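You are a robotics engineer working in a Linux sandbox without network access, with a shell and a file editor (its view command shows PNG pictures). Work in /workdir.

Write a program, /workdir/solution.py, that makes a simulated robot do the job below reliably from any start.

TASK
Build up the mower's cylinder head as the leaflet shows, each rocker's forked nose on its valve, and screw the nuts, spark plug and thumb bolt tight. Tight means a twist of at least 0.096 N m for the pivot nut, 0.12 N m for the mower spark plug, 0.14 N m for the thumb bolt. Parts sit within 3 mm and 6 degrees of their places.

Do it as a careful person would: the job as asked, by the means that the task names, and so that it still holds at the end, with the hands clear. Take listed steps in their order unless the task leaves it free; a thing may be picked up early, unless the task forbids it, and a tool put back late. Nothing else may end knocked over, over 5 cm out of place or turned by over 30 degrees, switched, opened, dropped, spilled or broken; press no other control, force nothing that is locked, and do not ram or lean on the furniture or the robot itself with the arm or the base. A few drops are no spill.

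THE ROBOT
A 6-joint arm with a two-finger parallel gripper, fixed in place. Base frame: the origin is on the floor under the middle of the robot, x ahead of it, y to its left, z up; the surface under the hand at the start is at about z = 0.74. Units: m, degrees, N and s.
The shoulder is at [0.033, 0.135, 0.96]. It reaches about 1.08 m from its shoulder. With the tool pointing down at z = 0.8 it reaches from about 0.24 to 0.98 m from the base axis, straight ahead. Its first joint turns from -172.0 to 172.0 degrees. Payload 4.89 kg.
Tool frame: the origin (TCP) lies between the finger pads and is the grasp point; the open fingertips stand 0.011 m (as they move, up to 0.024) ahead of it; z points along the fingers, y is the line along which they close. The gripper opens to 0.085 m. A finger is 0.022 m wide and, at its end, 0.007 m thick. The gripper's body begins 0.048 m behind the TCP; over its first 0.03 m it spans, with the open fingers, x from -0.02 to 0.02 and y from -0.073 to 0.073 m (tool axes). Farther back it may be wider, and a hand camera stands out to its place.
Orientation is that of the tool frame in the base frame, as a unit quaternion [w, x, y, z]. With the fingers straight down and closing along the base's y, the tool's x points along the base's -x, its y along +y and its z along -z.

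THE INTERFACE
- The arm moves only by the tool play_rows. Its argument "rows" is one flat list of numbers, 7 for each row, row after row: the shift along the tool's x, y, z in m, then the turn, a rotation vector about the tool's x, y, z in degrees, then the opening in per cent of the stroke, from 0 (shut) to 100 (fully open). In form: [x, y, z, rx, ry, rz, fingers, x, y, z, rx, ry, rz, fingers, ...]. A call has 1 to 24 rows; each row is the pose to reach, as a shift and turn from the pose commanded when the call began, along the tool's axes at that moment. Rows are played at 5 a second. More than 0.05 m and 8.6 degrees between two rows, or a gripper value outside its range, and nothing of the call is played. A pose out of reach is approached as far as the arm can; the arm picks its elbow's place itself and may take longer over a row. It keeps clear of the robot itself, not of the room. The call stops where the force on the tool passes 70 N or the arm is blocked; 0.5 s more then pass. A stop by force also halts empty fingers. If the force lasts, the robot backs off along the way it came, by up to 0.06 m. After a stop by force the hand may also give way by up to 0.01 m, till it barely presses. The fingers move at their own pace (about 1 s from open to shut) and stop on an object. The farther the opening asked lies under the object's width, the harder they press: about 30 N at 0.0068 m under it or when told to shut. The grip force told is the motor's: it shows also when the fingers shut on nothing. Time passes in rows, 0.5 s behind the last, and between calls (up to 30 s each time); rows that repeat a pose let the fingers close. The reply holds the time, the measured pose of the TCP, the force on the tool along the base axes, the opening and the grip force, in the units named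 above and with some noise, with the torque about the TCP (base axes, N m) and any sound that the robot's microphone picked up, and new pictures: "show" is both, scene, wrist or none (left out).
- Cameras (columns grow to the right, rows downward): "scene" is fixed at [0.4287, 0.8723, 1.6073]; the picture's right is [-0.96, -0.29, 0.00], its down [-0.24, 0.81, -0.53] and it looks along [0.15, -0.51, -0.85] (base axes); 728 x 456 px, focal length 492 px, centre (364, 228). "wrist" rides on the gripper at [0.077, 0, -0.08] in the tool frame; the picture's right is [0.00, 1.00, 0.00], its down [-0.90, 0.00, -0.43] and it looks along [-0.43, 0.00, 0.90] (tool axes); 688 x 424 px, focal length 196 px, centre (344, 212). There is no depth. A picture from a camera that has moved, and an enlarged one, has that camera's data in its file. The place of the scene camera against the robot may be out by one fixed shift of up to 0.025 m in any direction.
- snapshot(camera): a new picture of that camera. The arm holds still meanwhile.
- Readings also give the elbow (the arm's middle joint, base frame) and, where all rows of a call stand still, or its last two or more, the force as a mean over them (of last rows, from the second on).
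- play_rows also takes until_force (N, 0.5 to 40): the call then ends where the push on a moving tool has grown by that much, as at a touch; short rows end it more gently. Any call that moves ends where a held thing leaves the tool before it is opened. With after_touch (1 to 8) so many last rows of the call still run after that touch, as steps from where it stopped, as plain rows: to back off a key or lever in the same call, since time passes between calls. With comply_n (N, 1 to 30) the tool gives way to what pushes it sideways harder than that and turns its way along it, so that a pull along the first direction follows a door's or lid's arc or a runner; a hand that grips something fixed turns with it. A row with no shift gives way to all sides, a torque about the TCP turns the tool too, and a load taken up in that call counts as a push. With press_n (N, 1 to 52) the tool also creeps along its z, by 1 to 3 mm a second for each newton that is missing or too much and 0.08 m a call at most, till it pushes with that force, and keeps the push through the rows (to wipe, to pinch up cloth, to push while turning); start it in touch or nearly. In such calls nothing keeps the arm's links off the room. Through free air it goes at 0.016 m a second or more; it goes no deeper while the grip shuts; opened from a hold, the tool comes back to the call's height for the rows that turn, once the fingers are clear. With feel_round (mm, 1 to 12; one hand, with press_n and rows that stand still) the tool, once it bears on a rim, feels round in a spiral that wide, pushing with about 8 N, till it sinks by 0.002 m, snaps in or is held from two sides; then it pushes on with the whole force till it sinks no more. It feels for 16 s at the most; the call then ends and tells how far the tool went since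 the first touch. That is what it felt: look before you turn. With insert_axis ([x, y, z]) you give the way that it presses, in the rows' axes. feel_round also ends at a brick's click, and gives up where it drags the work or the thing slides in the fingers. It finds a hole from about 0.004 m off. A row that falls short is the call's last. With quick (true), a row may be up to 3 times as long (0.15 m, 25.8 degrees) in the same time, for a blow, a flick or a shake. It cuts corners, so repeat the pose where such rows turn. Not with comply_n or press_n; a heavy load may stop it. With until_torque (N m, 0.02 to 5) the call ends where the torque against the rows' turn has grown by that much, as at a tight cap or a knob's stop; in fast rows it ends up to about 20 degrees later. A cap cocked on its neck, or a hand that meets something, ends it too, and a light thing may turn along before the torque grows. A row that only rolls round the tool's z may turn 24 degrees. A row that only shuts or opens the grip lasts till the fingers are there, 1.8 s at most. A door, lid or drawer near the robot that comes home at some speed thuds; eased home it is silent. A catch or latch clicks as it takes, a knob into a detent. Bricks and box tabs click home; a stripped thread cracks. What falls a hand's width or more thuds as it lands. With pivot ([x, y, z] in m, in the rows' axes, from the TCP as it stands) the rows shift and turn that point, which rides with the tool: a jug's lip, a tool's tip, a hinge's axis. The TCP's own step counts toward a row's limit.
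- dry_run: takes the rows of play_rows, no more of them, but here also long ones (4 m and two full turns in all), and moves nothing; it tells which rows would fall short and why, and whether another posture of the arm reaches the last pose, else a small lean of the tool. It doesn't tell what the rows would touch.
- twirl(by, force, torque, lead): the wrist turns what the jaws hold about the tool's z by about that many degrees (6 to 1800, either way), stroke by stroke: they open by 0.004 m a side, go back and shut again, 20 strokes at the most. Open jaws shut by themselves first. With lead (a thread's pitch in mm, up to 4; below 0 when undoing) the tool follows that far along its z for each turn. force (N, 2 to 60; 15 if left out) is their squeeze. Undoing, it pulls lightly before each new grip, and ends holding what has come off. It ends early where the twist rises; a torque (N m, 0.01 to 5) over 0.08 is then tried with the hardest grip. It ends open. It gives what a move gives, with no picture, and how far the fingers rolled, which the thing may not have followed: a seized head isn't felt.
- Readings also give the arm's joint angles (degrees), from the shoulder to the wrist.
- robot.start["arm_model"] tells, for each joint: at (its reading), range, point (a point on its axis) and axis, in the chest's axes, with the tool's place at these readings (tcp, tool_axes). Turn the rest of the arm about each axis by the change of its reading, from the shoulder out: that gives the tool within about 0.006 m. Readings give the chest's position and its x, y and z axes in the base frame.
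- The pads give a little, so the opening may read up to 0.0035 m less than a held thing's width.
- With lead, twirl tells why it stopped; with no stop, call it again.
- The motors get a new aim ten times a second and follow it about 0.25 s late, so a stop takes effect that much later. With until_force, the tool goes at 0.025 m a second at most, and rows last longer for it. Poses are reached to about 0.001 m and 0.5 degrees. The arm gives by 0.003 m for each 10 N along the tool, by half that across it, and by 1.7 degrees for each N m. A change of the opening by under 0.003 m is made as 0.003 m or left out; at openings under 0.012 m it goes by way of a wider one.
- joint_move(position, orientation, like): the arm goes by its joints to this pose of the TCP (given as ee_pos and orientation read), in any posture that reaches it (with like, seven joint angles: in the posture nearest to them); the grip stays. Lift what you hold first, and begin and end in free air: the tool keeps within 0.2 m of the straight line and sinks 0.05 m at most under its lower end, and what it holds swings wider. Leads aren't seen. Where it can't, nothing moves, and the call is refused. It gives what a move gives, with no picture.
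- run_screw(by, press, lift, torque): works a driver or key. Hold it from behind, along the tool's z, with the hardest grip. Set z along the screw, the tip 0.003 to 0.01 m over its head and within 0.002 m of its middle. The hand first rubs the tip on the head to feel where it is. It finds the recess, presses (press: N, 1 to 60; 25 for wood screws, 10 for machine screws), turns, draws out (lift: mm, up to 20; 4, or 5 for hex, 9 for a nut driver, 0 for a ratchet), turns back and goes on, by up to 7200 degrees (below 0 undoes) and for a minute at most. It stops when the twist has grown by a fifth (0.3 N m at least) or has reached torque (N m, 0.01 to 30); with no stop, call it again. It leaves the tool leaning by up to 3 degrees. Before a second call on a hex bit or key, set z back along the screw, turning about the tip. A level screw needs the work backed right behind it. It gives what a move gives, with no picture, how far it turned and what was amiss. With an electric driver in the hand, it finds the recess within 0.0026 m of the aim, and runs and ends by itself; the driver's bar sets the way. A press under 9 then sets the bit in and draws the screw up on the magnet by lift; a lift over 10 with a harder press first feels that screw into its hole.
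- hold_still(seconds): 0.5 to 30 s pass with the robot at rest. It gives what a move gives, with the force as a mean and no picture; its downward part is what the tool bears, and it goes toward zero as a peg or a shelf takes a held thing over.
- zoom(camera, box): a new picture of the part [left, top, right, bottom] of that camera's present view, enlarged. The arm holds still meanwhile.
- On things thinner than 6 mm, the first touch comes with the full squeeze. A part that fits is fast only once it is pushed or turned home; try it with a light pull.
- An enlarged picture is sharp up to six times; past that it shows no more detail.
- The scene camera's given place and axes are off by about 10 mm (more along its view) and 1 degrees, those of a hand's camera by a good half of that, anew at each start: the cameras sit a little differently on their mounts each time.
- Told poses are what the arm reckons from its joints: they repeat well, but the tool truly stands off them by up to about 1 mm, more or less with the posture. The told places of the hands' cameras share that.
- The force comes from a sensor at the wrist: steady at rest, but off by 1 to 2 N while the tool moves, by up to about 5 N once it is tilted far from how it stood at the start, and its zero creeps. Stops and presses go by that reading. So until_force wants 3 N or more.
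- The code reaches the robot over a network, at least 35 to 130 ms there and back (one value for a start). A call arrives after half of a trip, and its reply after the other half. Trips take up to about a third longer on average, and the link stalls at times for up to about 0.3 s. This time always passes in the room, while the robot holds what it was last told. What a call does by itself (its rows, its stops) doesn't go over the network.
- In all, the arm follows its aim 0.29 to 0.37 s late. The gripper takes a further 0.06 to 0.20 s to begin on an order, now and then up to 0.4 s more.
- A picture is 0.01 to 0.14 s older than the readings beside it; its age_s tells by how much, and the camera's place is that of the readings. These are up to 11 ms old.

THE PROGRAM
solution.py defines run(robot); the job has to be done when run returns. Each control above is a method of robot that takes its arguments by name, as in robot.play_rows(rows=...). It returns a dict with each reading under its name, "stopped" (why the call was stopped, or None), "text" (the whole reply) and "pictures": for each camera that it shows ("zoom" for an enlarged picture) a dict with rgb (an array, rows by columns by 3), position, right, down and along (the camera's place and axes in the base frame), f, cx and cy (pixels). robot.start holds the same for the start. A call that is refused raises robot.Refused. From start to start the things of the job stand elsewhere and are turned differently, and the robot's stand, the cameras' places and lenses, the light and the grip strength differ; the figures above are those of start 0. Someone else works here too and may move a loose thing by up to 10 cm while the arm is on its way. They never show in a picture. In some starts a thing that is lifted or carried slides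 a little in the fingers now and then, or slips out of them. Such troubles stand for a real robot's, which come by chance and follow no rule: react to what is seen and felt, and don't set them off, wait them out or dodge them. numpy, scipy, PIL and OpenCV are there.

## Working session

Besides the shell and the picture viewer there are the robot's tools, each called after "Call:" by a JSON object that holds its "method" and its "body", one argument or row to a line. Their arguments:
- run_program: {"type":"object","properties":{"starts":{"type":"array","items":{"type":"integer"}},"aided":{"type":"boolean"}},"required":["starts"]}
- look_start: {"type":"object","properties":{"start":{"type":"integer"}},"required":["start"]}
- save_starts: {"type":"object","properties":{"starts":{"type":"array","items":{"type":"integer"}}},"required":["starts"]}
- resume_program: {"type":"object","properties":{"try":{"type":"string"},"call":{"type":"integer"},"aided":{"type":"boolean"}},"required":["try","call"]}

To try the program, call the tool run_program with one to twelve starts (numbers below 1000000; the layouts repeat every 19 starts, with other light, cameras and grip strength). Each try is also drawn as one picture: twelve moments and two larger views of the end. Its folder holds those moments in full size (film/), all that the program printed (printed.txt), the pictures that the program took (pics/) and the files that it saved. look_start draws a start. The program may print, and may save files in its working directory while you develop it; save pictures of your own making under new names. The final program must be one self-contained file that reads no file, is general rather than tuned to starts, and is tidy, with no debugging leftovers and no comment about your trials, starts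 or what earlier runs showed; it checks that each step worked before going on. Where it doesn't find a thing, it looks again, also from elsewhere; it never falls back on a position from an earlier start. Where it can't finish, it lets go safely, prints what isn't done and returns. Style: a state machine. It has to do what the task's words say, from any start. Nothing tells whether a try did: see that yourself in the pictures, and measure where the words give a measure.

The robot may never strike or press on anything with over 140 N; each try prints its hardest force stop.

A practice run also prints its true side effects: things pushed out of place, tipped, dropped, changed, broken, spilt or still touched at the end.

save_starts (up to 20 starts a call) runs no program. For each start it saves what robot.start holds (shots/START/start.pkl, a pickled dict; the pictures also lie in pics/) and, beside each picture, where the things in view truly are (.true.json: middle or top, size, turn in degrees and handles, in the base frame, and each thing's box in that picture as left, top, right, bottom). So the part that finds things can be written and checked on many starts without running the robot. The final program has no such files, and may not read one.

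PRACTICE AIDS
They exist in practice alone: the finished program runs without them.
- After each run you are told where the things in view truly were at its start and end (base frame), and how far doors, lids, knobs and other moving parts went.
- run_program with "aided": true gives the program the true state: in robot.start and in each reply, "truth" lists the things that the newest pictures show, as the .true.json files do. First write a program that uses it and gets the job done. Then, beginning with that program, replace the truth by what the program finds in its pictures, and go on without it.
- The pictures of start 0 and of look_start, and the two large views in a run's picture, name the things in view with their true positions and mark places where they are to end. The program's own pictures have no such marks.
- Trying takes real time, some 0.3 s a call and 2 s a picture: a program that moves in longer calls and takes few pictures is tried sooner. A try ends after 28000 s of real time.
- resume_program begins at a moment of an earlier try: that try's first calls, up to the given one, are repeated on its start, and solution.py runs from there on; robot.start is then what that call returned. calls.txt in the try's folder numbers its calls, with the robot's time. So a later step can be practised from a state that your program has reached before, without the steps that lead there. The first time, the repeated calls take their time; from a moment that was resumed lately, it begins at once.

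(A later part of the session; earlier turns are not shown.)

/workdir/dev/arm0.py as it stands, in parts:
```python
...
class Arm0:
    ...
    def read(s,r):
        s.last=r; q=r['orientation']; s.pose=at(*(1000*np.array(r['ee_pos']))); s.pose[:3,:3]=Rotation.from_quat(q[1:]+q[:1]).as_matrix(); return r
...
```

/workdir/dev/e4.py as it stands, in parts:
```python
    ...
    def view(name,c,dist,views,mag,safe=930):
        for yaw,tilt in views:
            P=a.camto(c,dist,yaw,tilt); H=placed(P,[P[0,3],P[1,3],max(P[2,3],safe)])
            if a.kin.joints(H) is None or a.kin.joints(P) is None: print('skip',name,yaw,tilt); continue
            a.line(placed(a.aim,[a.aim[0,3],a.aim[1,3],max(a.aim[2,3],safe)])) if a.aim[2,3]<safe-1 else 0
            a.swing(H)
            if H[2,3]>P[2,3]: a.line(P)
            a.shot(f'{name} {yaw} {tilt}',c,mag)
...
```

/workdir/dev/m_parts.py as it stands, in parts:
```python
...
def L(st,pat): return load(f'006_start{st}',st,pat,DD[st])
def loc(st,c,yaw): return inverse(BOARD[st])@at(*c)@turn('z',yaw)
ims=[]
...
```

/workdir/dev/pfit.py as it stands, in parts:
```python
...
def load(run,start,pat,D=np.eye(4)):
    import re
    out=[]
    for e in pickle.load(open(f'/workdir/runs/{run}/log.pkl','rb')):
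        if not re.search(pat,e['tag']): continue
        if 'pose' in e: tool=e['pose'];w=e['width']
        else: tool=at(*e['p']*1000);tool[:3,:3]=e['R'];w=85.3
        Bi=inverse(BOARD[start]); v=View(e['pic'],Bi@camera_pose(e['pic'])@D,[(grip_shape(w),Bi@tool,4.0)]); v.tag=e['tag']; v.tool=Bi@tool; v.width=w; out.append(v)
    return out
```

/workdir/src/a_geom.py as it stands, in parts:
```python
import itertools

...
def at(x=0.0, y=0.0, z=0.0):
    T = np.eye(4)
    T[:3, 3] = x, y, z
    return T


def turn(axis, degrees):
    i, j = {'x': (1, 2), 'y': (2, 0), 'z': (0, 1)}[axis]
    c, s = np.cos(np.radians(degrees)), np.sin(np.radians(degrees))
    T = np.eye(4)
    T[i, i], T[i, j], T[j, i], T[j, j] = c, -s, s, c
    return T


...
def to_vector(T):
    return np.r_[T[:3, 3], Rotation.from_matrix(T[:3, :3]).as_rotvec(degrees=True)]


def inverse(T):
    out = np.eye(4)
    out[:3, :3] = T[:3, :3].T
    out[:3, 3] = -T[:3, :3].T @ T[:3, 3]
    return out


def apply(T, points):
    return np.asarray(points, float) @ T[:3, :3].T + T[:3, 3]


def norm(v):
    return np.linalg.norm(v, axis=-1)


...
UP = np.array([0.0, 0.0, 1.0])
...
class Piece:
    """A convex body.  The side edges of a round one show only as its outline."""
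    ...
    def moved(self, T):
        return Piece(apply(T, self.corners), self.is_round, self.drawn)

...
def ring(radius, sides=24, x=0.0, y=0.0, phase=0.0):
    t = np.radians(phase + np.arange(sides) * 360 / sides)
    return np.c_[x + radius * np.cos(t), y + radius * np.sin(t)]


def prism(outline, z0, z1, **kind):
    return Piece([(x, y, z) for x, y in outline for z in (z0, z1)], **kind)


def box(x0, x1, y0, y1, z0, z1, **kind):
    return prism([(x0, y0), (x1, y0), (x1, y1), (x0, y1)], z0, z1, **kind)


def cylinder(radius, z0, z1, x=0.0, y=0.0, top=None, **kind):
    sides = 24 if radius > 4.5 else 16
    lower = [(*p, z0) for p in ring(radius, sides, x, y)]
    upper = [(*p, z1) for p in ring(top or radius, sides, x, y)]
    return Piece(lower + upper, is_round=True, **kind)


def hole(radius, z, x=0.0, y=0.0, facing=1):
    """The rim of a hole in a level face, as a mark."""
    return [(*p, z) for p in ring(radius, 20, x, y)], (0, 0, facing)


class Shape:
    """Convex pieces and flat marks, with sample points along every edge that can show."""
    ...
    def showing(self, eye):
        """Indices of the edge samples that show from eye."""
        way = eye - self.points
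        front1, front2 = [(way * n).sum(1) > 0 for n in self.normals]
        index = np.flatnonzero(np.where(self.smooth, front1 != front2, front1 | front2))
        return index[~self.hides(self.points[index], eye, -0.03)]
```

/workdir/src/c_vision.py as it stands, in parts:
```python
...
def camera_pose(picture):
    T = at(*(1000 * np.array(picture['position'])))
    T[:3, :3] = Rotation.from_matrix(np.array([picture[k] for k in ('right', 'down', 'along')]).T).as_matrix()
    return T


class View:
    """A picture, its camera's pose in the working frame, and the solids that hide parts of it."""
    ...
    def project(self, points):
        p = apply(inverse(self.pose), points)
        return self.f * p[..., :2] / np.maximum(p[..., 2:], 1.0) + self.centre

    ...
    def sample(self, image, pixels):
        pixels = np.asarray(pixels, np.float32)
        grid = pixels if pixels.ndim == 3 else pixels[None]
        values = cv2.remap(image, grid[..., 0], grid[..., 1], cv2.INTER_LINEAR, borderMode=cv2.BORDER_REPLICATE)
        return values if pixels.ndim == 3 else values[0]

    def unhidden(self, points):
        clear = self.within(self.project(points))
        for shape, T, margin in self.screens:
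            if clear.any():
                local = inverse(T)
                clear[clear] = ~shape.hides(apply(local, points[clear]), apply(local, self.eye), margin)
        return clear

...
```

View /workdir/v/a.png

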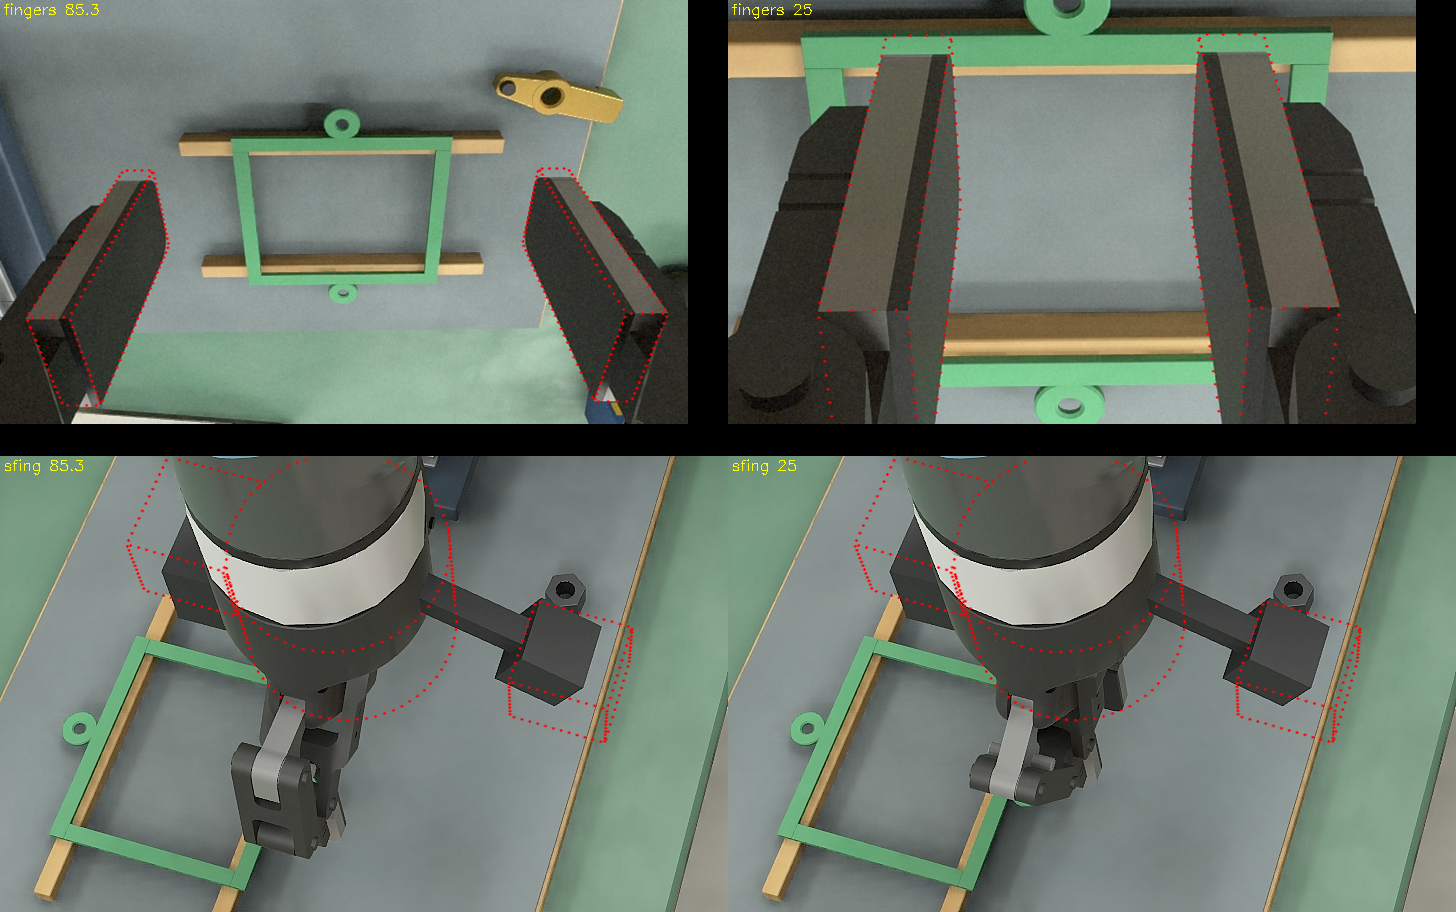

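```bash
cd /workdir
cat > src/d_models.py <<'EOF'


# ---------------------------------------------------------------- the bench, the parts and the hand
# Board frame: z = 0 on the board, x along it towards the rack, y away from the robot.
# Head frame: the same axes, with the origin under the threaded post.

SIDES = (-1, 1)
TABLE_Z, BOARD_HEIGHT = -12.0, 752.0
HEAD_ON_BOARD, GASKET_ON_RAILS = at(-20.5, 35), at(-250, 35, 9)
RACK_Z, RACK_Y = 30.0, -90.0
ROD_HOLES, PLUG_HOLE = (165.0, 210.0), 265.0
DECK_Z, RIM_Z, STUD_SEAT_Z, STUD_TOP_Z, DOWEL_TOP_Z = 78.0, 84.0, 106.0, 127.0, 96.0


def head_shape():
    pieces = [box(-63.6, 121.6, -59.6, 59.6, 75.5, DECK_Z), box(-63.6, 121.6, -59.6, 59.6, 13, 75.5, drawn=False),
              box(-78.2, 135.4, -74.4, 74.4, 0, 13.1), cylinder(8, DECK_Z, 100)]
    marks = [hole(5.3, 100), hole(8.45, DECK_Z, 88)]
    for s in SIDES:
        pieces += [box(-49.55, 49.55, s * 45.55, s * 40.2, DECK_Z, 83.7),
                   box(s * 49.55, s * 44.2, -40.2, 40.2, DECK_Z, 83.7),
                   cylinder(8, DECK_Z, 83.7, 0, s * 53), cylinder(2, 83.7, 94, 0, s * 53),
                   prism(ring(6.66, 6, s * 26, -3, 30), DECK_Z, 105.9), cylinder(4.04, 105.9, 126, s * 26, -3),
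                   cylinder(9, DECK_Z, 100.7, s * 26, 24, drawn=False), cylinder(10.5, 100.7, 103.9, s * 26, 24),
                   cylinder(3.1, 103.9, 108.45, s * 26, 24)]
        marks.append(hole(4.97, DECK_Z, s * 26, -24))
    return Shape(pieces, marks, 2.5)


def board_shape():
    pieces = [box(-369.3, 369.3, -134.5, 134.5, TABLE_Z, 0), box(147.3, 344.7, -110, -70, 0, RACK_Z)]
    pieces += [box(-325, -175, 35 + s * 35.1, 35 + s * 42.9, 0, 8.8) for s in SIDES]
    return Shape(pieces, [hole(4, RACK_Z, x, RACK_Y) for x in (*ROD_HOLES, 325)], 4.0)


def gasket_shape():
    pieces = []
    for s in SIDES:
        pieces += [box(-50, 50, s * 46, s * 39, 0, 2), box(s * 50, s * 43, -39, 39, 0, 2),
                   cylinder(7.9, 0, 2, 0, s * 53)]
    return Shape(pieces, [hole(2.9, z, 0, s * 53, facing) for s in SIDES for z, facing in ((2, 1), (0, -1))], 2.5)


def rod_shape():
    return Shape([cylinder(1.2, 0, 2, top=3), cylinder(3, 2, 86), cylinder(3, 86, 88, top=1.2)], spacing=2.5)


def rocker_shape():
    nose = [(s * x, y) for s in SIDES for x, y in ((6.63, 4), (6.63, 30.7), (4.55, 32.8))]
    tail = [(s * x, y) for s in SIDES for x, y in ((7, -5), (4.3, -23.3), (2.2, -25.4))]
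    pieces = [cylinder(8.6, 0, 10.15), prism(nose, 3.7, 9.6), prism(tail, 3.7, 9.6), cylinder(3.1, 9.6, 12.6, 0, -21)]
    pieces += [box(s * 4.45, s * 6.45, 23, 31, 0, 3.7) for s in SIDES]
    return Shape(pieces, [hole(5.45, 10.15), hole(5.45, 0, facing=-1)], 1.5)


def nut_shape():
    return Shape([prism(ring(9.62, 6, phase=30), -6.33, 6.33)], [hole(4.6, 6.33), hole(4.6, -6.33, facing=-1)], 1.2)


def plug_shape():
    return Shape([cylinder(6.8, -12, 0), cylinder(9.5, 0, 8.2), prism(ring(12.1, 6, phase=30), 8.2, 19.15),
                  cylinder(6.1, 19.15, 36), cylinder(6.1, 36, 52.2, drawn=False), cylinder(3.04, 52.2, 60)],
                 spacing=1.5)


def cover_shape():
    pieces = [box(-49.7, 49.7, -45.7, 45.7, 0, 50.7), box(-35.4, 35.4, -21.1, 21.1, 50.7, 63.5)]
    pieces += [cylinder(8, 0, 4.4, 0, s * 53) for s in SIDES]
    stripes = [([(-39.9, s * 31.1, 52.5), (39.9, s * 31.1, 52.5), (39.9, s * 34.9, 52.5), (-39.9, s * 34.9, 52.5)], UP)
               for s in SIDES]
    return Shape(pieces, [hole(3.6, 63.5)] + [hole(3.3, 4.4, 0, s * 53) for s in SIDES] + stripes, 3.0)


def bolt_shape():
    knob = Piece([(*p, z) for r, z in ((13.5, 63.6), (15.05, 65.1), (15.05, 74.3), (13.5, 75.8))
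                  for p in ring(r, 8, phase=22.5)])
    return Shape([cylinder(2, 0, 1, top=2.9), cylinder(2.9, 1, 58.6), cylinder(8.1, 58.6, 63.6), knob])


HEAD, BOARD = head_shape(), board_shape()
BENCH = Shape(BOARD.pieces + [p.moved(HEAD_ON_BOARD) for p in HEAD.pieces[:4]], spacing=5.0)
TABLE = Shape([box(-900, 900, -260, 600, -90, TABLE_Z)], spacing=0)
NEIGHBOURS = Shape([Piece([(x, y, z) for x in (-420, 460) for y, z in ((176, -12), (362, 256), (460, 256), (460, -12))]),
                    box(-600, -412, 60, 300, TABLE_Z, 50), box(412, 600, 60, 400, TABLE_Z, 70)], spacing=0)

FULL_OPENING = 85.3


def fingertip(opening):
    """How far the fingertips stand ahead of the TCP."""
    return np.sqrt(57.5 ** 2 - (opening / 2 - 5.7) ** 2) - 33.5


def surface_points(piece, spacing):
    points = []
    for a, b, c in piece.corners[piece.hull.simplices]:
        n = int(np.ceil(2 * max(norm(a - b), norm(b - c), norm(c - a)) / spacing))
        u, v = np.array([(i, j) for i in range(n + 1) for j in range(n + 1 - i)]).T / n
        points.append(a + np.outer(u, b - a) + np.outer(v, c - a))
    points = np.vstack(points)
    _, first = np.unique(np.floor(points / spacing), axis=0, return_index=True)
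    return np.vstack([piece.corners, points[first]])


@functools.lru_cache(None)
def hand_shape(opening):
    """The gripper at an opening: a solid for what it hides, and padded points for what it may touch."""
    tip, half = fingertip(opening), opening / 2
    fine, coarse = [], [cylinder(40, -150, -78), box(-30, 30, -42, 42, -90, -62), box(-68, -30, -24, 24, -135, -70)]
    for s in SIDES:
        def link(width, outline):
            return Piece([(x, s * y, z) for x in (-width, width) for y, z in outline])
        fine += [box(-11, 11, s * half, s * (half + 6.6), tip - 37.5, tip),
                 link(8, [(half + 6, tip - 5), (half + 12, tip - 8), (half + 31, tip - 48), (half + 2, tip - 48)])]
        coarse += [link(19.5, [(half + 2, tip - 42), (half + 12, tip - 39), (20, -82), (7, -82)]),
                   link(14, [(half + 20, tip - 46), (half + 31, tip - 48), (62 + half / 4, -62 - half / 2), (30, -90)])]
    camera = [box(66, 100, -16, 16, -114, -72), box(30, 75, -8, 8, -122, -95)]
    near = np.vstack([surface_points(p, 3.5) for p in fine])
    far = np.vstack([surface_points(p, 9.0) for p in coarse + camera])
    return Shape(fine + coarse[:2] + coarse[3:], spacing=0), np.vstack([near, far]), np.r_[0 * near[:, 0], 2.5 + 0 * far[:, 0]]
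EOF
sed -i 's/^import itertools$/import functools\nimport itertools/' src/a_geom.py
cat > src/e_find.py <<'EOF'


# ---------------------------------------------------------------- finding things in pictures

def tints(rgb):
    """How green and how warm each pixel is, whatever its brightness."""
    r, g, b = np.moveaxis(np.log(rgb + 10.0), -1, 0)
    return np.stack([g - (r + b) / 2, r - b], -1).astype(np.float32)


def guess_board(view):
    """The board's pose in the base frame, from the colours of a view laid flat on its level."""
    cell, half = 6.0, 200
    axis = (np.arange(2 * half) - half) * cell
    ground = np.stack([*np.meshgrid(axis, axis), np.full((2 * half, 2 * half), BOARD_HEIGHT)], -1)
    pixels = view.project(ground)
    colours = view.sample(tints(view.soft), pixels)
    seen = view.unhidden(ground.reshape(-1, 3)).reshape(ground.shape[:2])
    green = (np.clip((colours[..., 0] - 0.1) / 0.08, -1, 1) * (colours[..., 1] < 0.2) - (colours[..., 1] >= 0.2)) * seen
    wood = np.clip((colours[..., 1] - 0.3) / 0.3, 0, 1) * seen
    near = np.stack(np.meshgrid(axis[half - 80:half + 81], axis[half - 80:half + 81]), -1)
    best = (-np.inf, None)
    for yaw in range(0, 360, 3):
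        x, y = np.abs(np.moveaxis(near @ turn('z', yaw)[:2, :2], -1, 0))
        rack = np.all(np.abs(near @ turn('z', yaw)[:2, :2] - (246, RACK_Y)) < (105, 30), -1)
        board = (x < 370) & (y < 135)
        rim = (x < 410) & (y < 175) & ~board
        score = cv2.filter2D(green.astype(np.float32), -1, np.float32(rim / rim.sum() - board / board.sum()))
        score += cv2.filter2D(wood.astype(np.float32), -1, np.float32(rack / rack.sum()))
        score[ground[..., :2] @ turn('z', yaw)[:2, 1] < 250] = -np.inf
        spot = np.unravel_index(score.argmax(), score.shape)
        if score[spot] > best[0]:
            best = score[spot], at(*ground[spot]) @ turn('z', yaw)
    return best
EOF
cat > dev/lib.py <<'EOF'
import glob,pickle,sys,time,json
for _f in sorted(glob.glob('/workdir/src/[a-z]_*.py')): exec(compile(open(_f).read(),_f,'exec'))
np.set_printoptions(precision=2,suppress=True,linewidth=200)
exec(open('/workdir/dev/draw.py').read())
EOF
cat > dev/draw.py <<'EOF'
def overlay(view,items,scale=1.0,label=None):
    im=cv2.resize(np.ascontiguousarray(view.rgb),None,fx=scale,fy=scale,interpolation=cv2.INTER_CUBIC if scale>=1 else cv2.INTER_AREA)
    im=(255*(im/255.)**0.7).astype(np.uint8)
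    for (shape,T),col in zip(items,itertools.cycle([(255,0,0),(0,255,255),(255,0,255),(255,255,0)])):
        i=view.showing(shape,T)
        for u in (view.project(apply(T,shape.points[i]))+0.5)*scale-0.5:
            cv2.circle(im,tuple(int(round(x*16)) for x in u),10,col,-1,cv2.LINE_AA,4)
    if label: cv2.putText(im,label,(3,14),0,0.45,(255,255,0),1)
    return im
def sheet(ims,out,cols=2):
    h=max(i.shape[0] for i in ims);w=max(i.shape[1] for i in ims);r=(len(ims)+cols-1)//cols
    M=np.zeros((h*r,w*cols,3),np.uint8)
    for k,i in enumerate(ims): M[k//cols*h:k//cols*h+i.shape[0],k%cols*w:k%cols*w+i.shape[1]]=i
    cv2.imwrite(out,M[...,::-1])
EOF
sed -i 's/^BOARD={/BOARDS={/; s/BOARD\[start\]/BOARDS[start]/' dev/pfit.py; sed -i 's/BOARD\[st\]/BOARDS[st]/' dev/m_parts.py
cat > dev/t_board.py <<'EOF'
exec(open('/workdir/dev/lib.py').read())
for s in sorted(int(p.split('/')[-1]) for p in glob.glob('/workdir/shots/*')):
    d=pickle.load(open(f'/workdir/shots/{s}/start.pkl','rb'))
    g=[t for c in('scene','wrist') for t in json.load(open(f'/workdir/shots/{s}/pics/000_{c}.true.json'))['things'] if 'gasket' in t['name']][0]
    B=at(*(1000*np.array(g['centre'])))@turn('z',g['yaw'])@at(250,-35,-10)
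    out=[]
    for c in('scene','wrist'):
        t=time.time(); p=d['pictures'][c]; v=View(p,camera_pose(p))
        sc,T=guess_board(v); e=to_vector(inverse(B)@T); out.append(f'{c} {sc:.2f} {e[[0,1,5]]} {time.time()-t:.1f}s')
    print(s,*out)
EOF
python3 dev/t_board.py
```

```text
0 scene 2.11 [-4.  6. -0.] 1.9s wrist 1.91 [ 2. -6.  3.] 1.8s
1 scene 1.67 [14. 18.  3.] 1.8s wrist 1.86 [-10.  -6.  -0.] 1.8s
2 scene 1.99 [18. 26. -0.] 1.9s wrist 1.86 [  6. -10.   3.] 1.8s
3 scene 1.90 [ 4.56 12.37 -0.  ] 1.9s wrist 1.90 [-12.41   3.89  -0.  ] 2.0s
4 scene 1.93 [10. 34.  3.] 2.0s wrist 1.88 [ 4. -2. -0.] 1.8s
5 scene 2.26 [24. 34. -0.] 1.8s wrist 1.04 [ 24. -32.  -0.] 1.7s
6 scene 2.17 [ -2. -20.   3.] 1.7s wrist 1.90 [-2.  4.  3.] 1.7s
7 scene 1.93 [32.14  0.35 -0.  ] 1.7s wrist 1.85 [ 6.68  0.35 -0.  ] 1.7s
8 scene 2.10 [-12.   0.  -0.] 1.8s wrist 1.34 [12.  6. -0.] 1.7s
9 scene 2.28 [-30.   2.  -0.] 1.8s wrist 1.76 [ 6. -4.  3.] 1.8s
10 scene 2.10 [20.  0. -0.] 1.8s wrist 1.42 [74. 12.  3.] 1.8s
11 scene 2.30 [ 6. 14. -0.] 1.8s wrist 1.24 [84.  2.  3.] 1.7s
12 scene 2.13 [-2.  0. -0.] 1.8s wrist 2.05 [10.  0. -0.] 2.0s
13 scene 1.90 [20. 10. -0.] 1.7s wrist 1.73 [ 2. -2. -0.] 1.7s
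14 scene 2.11 [18. -6. -0.] 1.7s wrist 2.08 [12.  0.  3.] 1.8s
15 scene 2.24 [ 2. 16. -0.] 1.7s wrist 1.79 [8. 4. 3.] 1.7s
16 scene 2.10 [-18.  -2.  -0.] 1.8s wrist 1.94 [-18.   4.  -0.] 1.7s
17 scene 2.01 [12. 10. -0.] 1.7s wrist 1.96 [-6. -8.  3.] 2.0s
18 scene 2.14 [  6. -12.   3.] 1.8s wrist 2.03 [  0. -12.   3.] 1.7s
```

```bash
cd /workdir; ls; wc -l src/* dev/*.py tools/*
```

```text
dev
pics
runs
shots
solution.py
src
start0
tools
v
  183 src/a_geom.py
   50 src/b_kin.py
  118 src/c_vision.py
  120 src/d_models.py
   34 src/e_find.py
   46 dev/arm0.py
   44 dev/base.py
   14 dev/draw.py
   16 dev/e1.py
   22 dev/e2.py
   20 dev/e3.py
   30 dev/e4.py
    4 dev/lib.py
   18 dev/m_fing.py
   20 dev/m_head.py
   18 dev/m_head2.py
   73 dev/m_parts.py
   58 dev/pfit.py
   10 dev/t_board.py
   15 tools/mont.py
   10 tools/showlog.py
  923 total
```

```bash
cd /workdir; cat src/a_geom.py src/b_kin.py src/c_vision.py
```

```text
import functools
import itertools

import cv2
import numpy as np
from scipy.spatial import ConvexHull
from scipy.spatial.transform import Rotation


# ---------------------------------------------------------------- poses (4 x 4, mm, degrees)

def at(x=0.0, y=0.0, z=0.0):
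    T = np.eye(4)
    T[:3, 3] = x, y, z
    return T


def turn(axis, degrees):
    i, j = {'x': (1, 2), 'y': (2, 0), 'z': (0, 1)}[axis]
    c, s = np.cos(np.radians(degrees)), np.sin(np.radians(degrees))
    T = np.eye(4)
    T[i, i], T[i, j], T[j, i], T[j, j] = c, -s, s, c
    return T


def from_vector(v):
    """The pose with shift v[:3] and rotation vector v[3:]."""
    T = at(*v[:3])
    T[:3, :3] = Rotation.from_rotvec(v[3:], degrees=True).as_matrix()
    return T


def to_vector(T):
    return np.r_[T[:3, 3], Rotation.from_matrix(T[:3, :3]).as_rotvec(degrees=True)]


def inverse(T):
    out = np.eye(4)
    out[:3, :3] = T[:3, :3].T
    out[:3, 3] = -T[:3, :3].T @ T[:3, 3]
    return out


def apply(T, points):
    return np.asarray(points, float) @ T[:3, :3].T + T[:3, 3]


def norm(v):
    return np.linalg.norm(v, axis=-1)


def unit(v):
    return v / (norm(v)[..., None] + 1e-12)


def angle(a, b):
    return np.degrees(np.arccos(np.clip(np.dot(unit(np.asarray(a, float)), unit(np.asarray(b, float))), -1, 1)))


def wrap(degrees, period=360.0):
    return (degrees + period / 2) % period - period / 2


def heading(v):
    return np.degrees(np.arctan2(v[1], v[0]))


def placed(T, point):
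    """T with its origin moved to point."""
    out = T.copy()
    out[:3, 3] = point
    return out


UP = np.array([0.0, 0.0, 1.0])
DOWNWARD = turn('y', 180)


# ---------------------------------------------------------------- solids made of convex pieces

class Piece:
    """A convex body.  The side edges of a round one show only as its outline."""

    def __init__(self, corners, is_round=False, drawn=True):
        self.corners = np.asarray(corners, float)
        self.is_round, self.drawn = is_round, drawn
        self.hull = ConvexHull(self.corners)
        _, first = np.unique(np.round(self.hull.equations, 4) + 0.0, axis=0, return_index=True)
        self.planes = self.hull.equations[first]

    def moved(self, T):
        return Piece(apply(T, self.corners), self.is_round, self.drawn)

    def edges(self):
        hull = self.hull
        for i, (triangle, neighbours) in enumerate(zip(hull.simplices, hull.neighbors)):
            for k, j in enumerate(neighbours):
                n1, n2 = hull.equations[i, :3], hull.equations[j, :3]
                if i < j and n1 @ n2 < 0.9995:
                    a, b = self.corners[np.delete(triangle, k)]
                    yield a, b, n1, n2, self.is_round and n1 @ n2 > 0.9


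def ring(radius, sides=24, x=0.0, y=0.0, phase=0.0):
    t = np.radians(phase + np.arange(sides) * 360 / sides)
    return np.c_[x + radius * np.cos(t), y + radius * np.sin(t)]


def prism(outline, z0, z1, **kind):
    return Piece([(x, y, z) for x, y in outline for z in (z0, z1)], **kind)


def box(x0, x1, y0, y1, z0, z1, **kind):
    return prism([(x0, y0), (x1, y0), (x1, y1), (x0, y1)], z0, z1, **kind)


def cylinder(radius, z0, z1, x=0.0, y=0.0, top=None, **kind):
    sides = 24 if radius > 4.5 else 16
    lower = [(*p, z0) for p in ring(radius, sides, x, y)]
    upper = [(*p, z1) for p in ring(top or radius, sides, x, y)]
    return Piece(lower + upper, is_round=True, **kind)


def hole(radius, z, x=0.0, y=0.0, facing=1):
    """The rim of a hole in a level face, as a mark."""
    return [(*p, z) for p in ring(radius, 20, x, y)], (0, 0, facing)


class Shape:
    """Convex pieces and flat marks, with sample points along every edge that can show."""

    def __init__(self, pieces, marks=(), spacing=2.0):
        self.pieces = pieces
        self.planes = np.vstack([p.planes for p in pieces])
        self.first_plane = np.cumsum([0] + [len(p.planes) for p in pieces[:-1]])
        self.corners = np.vstack([p.corners for p in pieces])
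        self.low, self.high = self.corners.min(0), self.corners.max(0)
        self.middle, self.radius = (self.low + self.high) / 2, norm(self.high - self.low) / 2
        if spacing:
            self.sample_edges(marks, spacing)

    def sample_edges(self, marks, spacing):
        edges = [e for p in self.pieces if p.drawn for e in p.edges()]
        for outline, normal in marks:
            outline, normal = np.array(outline, float), np.array(normal, float)
            edges += [(a, b, normal, normal, False) for a, b in zip(outline, np.roll(outline, 1, 0))]
        rows = []
        for a, b, n1, n2, smooth in edges:
            length = norm(b - a)
            n = int(np.clip(round(length / spacing), 1, 30))
            rows += [np.r_[a + (b - a) * (k + 0.5) / n, (b - a) / length, n1, n2, smooth] for k in range(n)]
        rows = np.array(rows)
        p, n1, n2 = rows[:, :3], rows[:, 6:9], rows[:, 9:12]
        across = 0.15 * unit(n1 - n2)
        seam = np.minimum(self.distance(p + across), self.distance(p - across)) < -0.02
        concave = self.distance(p + 0.15 * (n1 + n2)) < -0.02
        rows = rows[(~seam | concave) & (self.distance(p) > -0.05)]
        self.points, self.tangents = rows[:, :3], rows[:, 3:6]
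        self.normals, self.smooth = (rows[:, 6:9], rows[:, 9:12]), rows[:, 12] > 0

    def distance(self, points):
        """A lower bound of the distance from each point to the solid; below zero inside."""
        height = points @ self.planes[:, :3].T + self.planes[:, 3]
        return np.maximum.reduceat(height, self.first_plane, axis=1).min(1)

    def hides(self, points, eye, grown=0.0):
        """Whether the solid, grown by a margin, lies between each point and the eye."""
        way = eye - points
        start = points + 0.4 * unit(way)
        height = (start @ self.planes[:, :3].T + self.planes[:, 3] - grown).astype(np.float32)
        rate = (way @ self.planes[:, :3].T).astype(np.float32)
        rate[rate == 0] = 1e-9
        t = -height / rate
        enter = np.maximum.reduceat(np.where(rate < 0, t, 0), self.first_plane, axis=1)
        leave = np.minimum.reduceat(np.where(rate > 0, t, 1), self.first_plane, axis=1)
        return (np.maximum(enter, 0) < np.minimum(leave, 1)).any(1)

    def showing(self, eye):
        """Indices of the edge samples that show from eye."""
        way = eye - self.points
        front1, front2 = [(way * n).sum(1) > 0 for n in self.normals]
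        index = np.flatnonzero(np.where(self.smooth, front1 != front2, front1 | front2))
        return index[~self.hides(self.points[index], eye, -0.03)]


# ---------------------------------------------------------------- the arm's kinematics

class Kinematics:
    """Closed-form kinematics for the posture that the arm starts in (base frame)."""

    def __init__(self, start):
        model, used = start['arm_model'], [0, 1, 3, 4, 5, 6]
        points = 1000 * (np.array(model['point'])[used] + start['chest position'])
        tcp = 1000 * (np.array(model['tcp']) + start['chest position'])
        axes = np.array(model['axis'])[used]
        side = axes[1]
        flat = points - np.outer((points - points[0]) @ side, side)
        self.limits = np.array(model['range'])[used]
        self.origin = np.r_[points[0, :2], points[1, 2]]
        self.upper, self.fore = norm(flat[2] - flat[1]), norm(flat[3] - flat[2])
        self.offset = (points[4] - points[0]) @ side
        self.wrist = abs((points[5] - points[4]) @ axes[4])
        self.hand = (tcp - points[4]) @ axes[5]

    def frames(self, q):
        """The frames at the elbow, at the two wrist joints and at the TCP."""
        shoulder = at(*self.origin) @ turn('z', q[0]) @ turn('y', q[1])
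        elbow = shoulder @ at(z=self.upper) @ turn('y', q[2])
        wrist1 = elbow @ at(z=self.fore) @ turn('y', -q[3])
        wrist2 = wrist1 @ at(self.wrist, self.offset) @ turn('x', 90 - q[4]) @ DOWNWARD
        return elbow, wrist1, wrist2, wrist2 @ turn('z', q[5]) @ at(z=self.hand)

    def joints(self, T, margin=3.0):
        """The joint angles for a tool pose, or None where it is out of reach."""
        z = T[:3, 2]
        w = T[:3, 3] - self.hand * z - self.origin
        if norm(w[:2]) < self.offset + 60:
            return None
        q1 = np.radians(heading(w)) - np.arcsin(self.offset / norm(w[:2]))
        ahead, side = np.array([np.cos(q1), np.sin(q1), 0]), np.array([-np.sin(q1), np.cos(q1), 0])
        link = unit(np.cross(z, side))
        v = w - self.wrist * link
        r, h = v @ ahead, v[2]
        bend = (r * r + h * h - self.upper ** 2 - self.fore ** 2) / (2 * self.upper * self.fore)
        if abs(bend) > 1 or abs(z @ side) > 0.96:
            return None
        q3 = np.arccos(bend)
        q2 = np.arctan2(r, h) - np.arctan2(self.fore * np.sin(q3), self.upper + self.fore * bend)
        q4 = q2 + q3 - np.arctan2(-link[2], link @ ahead)
        q6 = np.arctan2(T[:3, 1] @ link, -T[:3, 0] @ link)
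        q = np.degrees([q1, q2, q3, q4, np.arccos(z @ side), q6])
        room = margin * np.array([1, 1, 3, 1, 1, 1])
        return q if np.all(q > self.limits[:, 0] + room) and np.all(q < self.limits[:, 1] - room) else None


# ---------------------------------------------------------------- pictures and edge fitting

def camera_pose(picture):
    T = at(*(1000 * np.array(picture['position'])))
    T[:3, :3] = Rotation.from_matrix(np.array([picture[k] for k in ('right', 'down', 'along')]).T).as_matrix()
    return T


class View:
    """A picture, its camera's pose in the working frame, and the solids that hide parts of it."""

    def __init__(self, picture, pose, screens=()):
        self.rgb, self.pose, self.screens = np.asarray(picture['rgb']), pose, list(screens)
        self.f, self.centre = picture['f'], np.array([picture['cx'], picture['cy']]) - 0.5
        self.size = np.array(self.rgb.shape[1::-1])
        self.soft = cv2.GaussianBlur(self.rgb.astype(np.float32), (0, 0), 0.9)
        gx, gy = [cv2.Sobel(self.soft, cv2.CV_32F, *order) / 8 for order in ((1, 0), (0, 1))]
        tensor = np.dstack([(gx * gx).mean(2), (gx * gy).mean(2), (gy * gy).mean(2)])
        self.slopes = np.dstack([cv2.GaussianBlur(tensor, (0, 0), 0.6), self.soft.mean(2)])
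        self.grain = float(np.sqrt(np.percentile(tensor[::3, ::3, 0] + tensor[::3, ::3, 2], 40)))

    @property
    def eye(self):
        return self.pose[:3, 3]

    def project(self, points):
        p = apply(inverse(self.pose), points)
        return self.f * p[..., :2] / np.maximum(p[..., 2:], 1.0) + self.centre

    def on_level(self, pixels, z):
        """Where the rays through these pixels meet a level plane."""
        flat = (np.asarray(pixels, float) - self.centre) / self.f
        rays = np.concatenate([flat, np.ones_like(flat[..., :1])], -1) @ self.pose[:3, :3].T
        return self.eye + rays * (z - self.eye[2]) / np.minimum(rays[..., 2:], -1e-3)

    def within(self, pixels, border=3):
        return np.all((pixels > border) & (pixels < self.size - 1 - border), axis=-1)

    def sample(self, image, pixels):
        pixels = np.asarray(pixels, np.float32)
        grid = pixels if pixels.ndim == 3 else pixels[None]
        values = cv2.remap(image, grid[..., 0], grid[..., 1], cv2.INTER_LINEAR, borderMode=cv2.BORDER_REPLICATE)
        return values if pixels.ndim == 3 else values[0]

    def unhidden(self, points):
        clear = self.within(self.project(points))
        for shape, T, margin in self.screens:
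            if clear.any():
                local = inverse(T)
                clear[clear] = ~shape.hides(apply(local, points[clear]), apply(local, self.eye), margin)
        return clear

    def showing(self, shape, T):
        index = shape.showing(apply(inverse(T), self.eye))
        return index[self.unhidden(apply(T, shape.points[index]))]

    def nearest_edges(self, pixels, normals, spread):
        """For each pixel, the offset along its normal to the likeliest edge, and the trust in it."""
        steps = np.arange(-np.ceil(2.2 * spread) - 1, np.ceil(2.2 * spread) + 2)
        s = self.sample(self.slopes, pixels[:, None] + steps[:, None] * normals[:, None])
        nx, ny = normals[:, :1], normals[:, 1:]
        energy = np.sqrt(np.maximum((s[..., 0] - s[..., 2]) * (nx * nx - ny * ny) + 4 * s[..., 1] * nx * ny, 0))
        before, here, after = energy[:, :-2], energy[:, 1:-1], energy[:, 2:]
        offset = steps[1:-1] + 0.5 * (before - after) / np.minimum(before - 2 * here + after, -1e-6)
        faint = 2.0 * self.grain + 0.012 * s[:, 1:-1, 3] + 0.2
        trust = here ** 2 / (here ** 2 + faint ** 2) * ((here >= before) & (here > after))
        trust *= np.exp(-0.5 * np.minimum((offset / spread) ** 2, 50))
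        best = np.arange(len(pixels)), trust.argmax(1)
        return np.clip(offset[best], steps[0], steps[-1]), trust[best]


def edge_equations(shape, T, view, index, reach, sharp):
    """Offsets to the picture's edges, with their slopes against the solid's and the camera's pose."""
    world = apply(T, shape.points[index])
    to_camera = inverse(view.pose)
    p, t = apply(to_camera, world), shape.tangents[index] @ (to_camera @ T)[:3, :3].T
    flat = p[:, :2] / p[:, 2:]
    along = t[:, :2] - flat * t[:, 2:]
    normals = unit(np.c_[-along[:, 1], along[:, 0]])
    spread = max(sharp, reach * view.f / np.median(p[:, 2]))
    offset, trust = view.nearest_edges(view.f * flat + view.centre, normals, spread)
    slope = view.f / p[:, 2:] * np.c_[normals, -(normals * flat).sum(1)]
    slope_world = slope @ to_camera[:3, :3]
    by_solid = np.c_[slope_world, np.radians(np.cross(world - T[:3, 3], slope_world))]
    by_camera = -np.c_[slope, np.radians(np.cross(p, slope))]
    return offset, trust, np.minimum(norm(along) * 1.5, 1), np.c_[by_solid, by_camera], spread


def fit(shape, guess, views, leeway, reach=2.0, mount_leeway=None, sharp=1.2):
    """Move a solid until its edges lie on the pictures' edges.

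    leeway is the expected error of the guess (3 shifts, 3 turns), reach the distance in mm at
    which edges are first sought.  With mount_leeway the cameras are corrected too, all alike.
    Returns the pose, the share of the edges that was found, and the cameras' correction.
    """
    stiffness = 1 / np.r_[leeway, [1e-4] * 6 if mount_leeway is None else mount_leeway] ** 2
    poses, x, T, score = [v.pose for v in views], np.zeros(12), guess, 0.0
    reaches = [reach * 0.62 ** k for k in range(20) if reach * 0.62 ** k > 0.13] + [0.0] * 3
    for k, now in enumerate(reaches):
        if k % 3 == 0:
            seen = [(v, v.showing(shape, T)) for v in views]
        parts = [edge_equations(shape, T, v, index, now, sharp) for v, index in seen if len(index) > 5]
        if not parts:
            break
        offset, trust, weight, slope = [np.concatenate([p[i] for p in parts]) for i in range(4)]
        spread = np.concatenate([np.full(len(p[0]), p[4]) for p in parts])
        score, step = float(trust @ weight / weight.sum()), np.zeros(12)
        for _ in range(3):
            w = trust * weight / (spread ** 2 + 4 * (offset - slope @ step) ** 2)
            step = np.linalg.solve(slope.T * w @ slope + np.diag(stiffness), slope.T @ (w * offset) - stiffness * x)
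        x += step
        T = placed(from_vector(x[:6]) @ guess, guess[:3, 3] + x[:3])
        if mount_leeway is not None:
            for v, pose in zip(views, poses):
                v.pose = pose @ from_vector(x[6:])
    return T, score, from_vector(x[6:])
```

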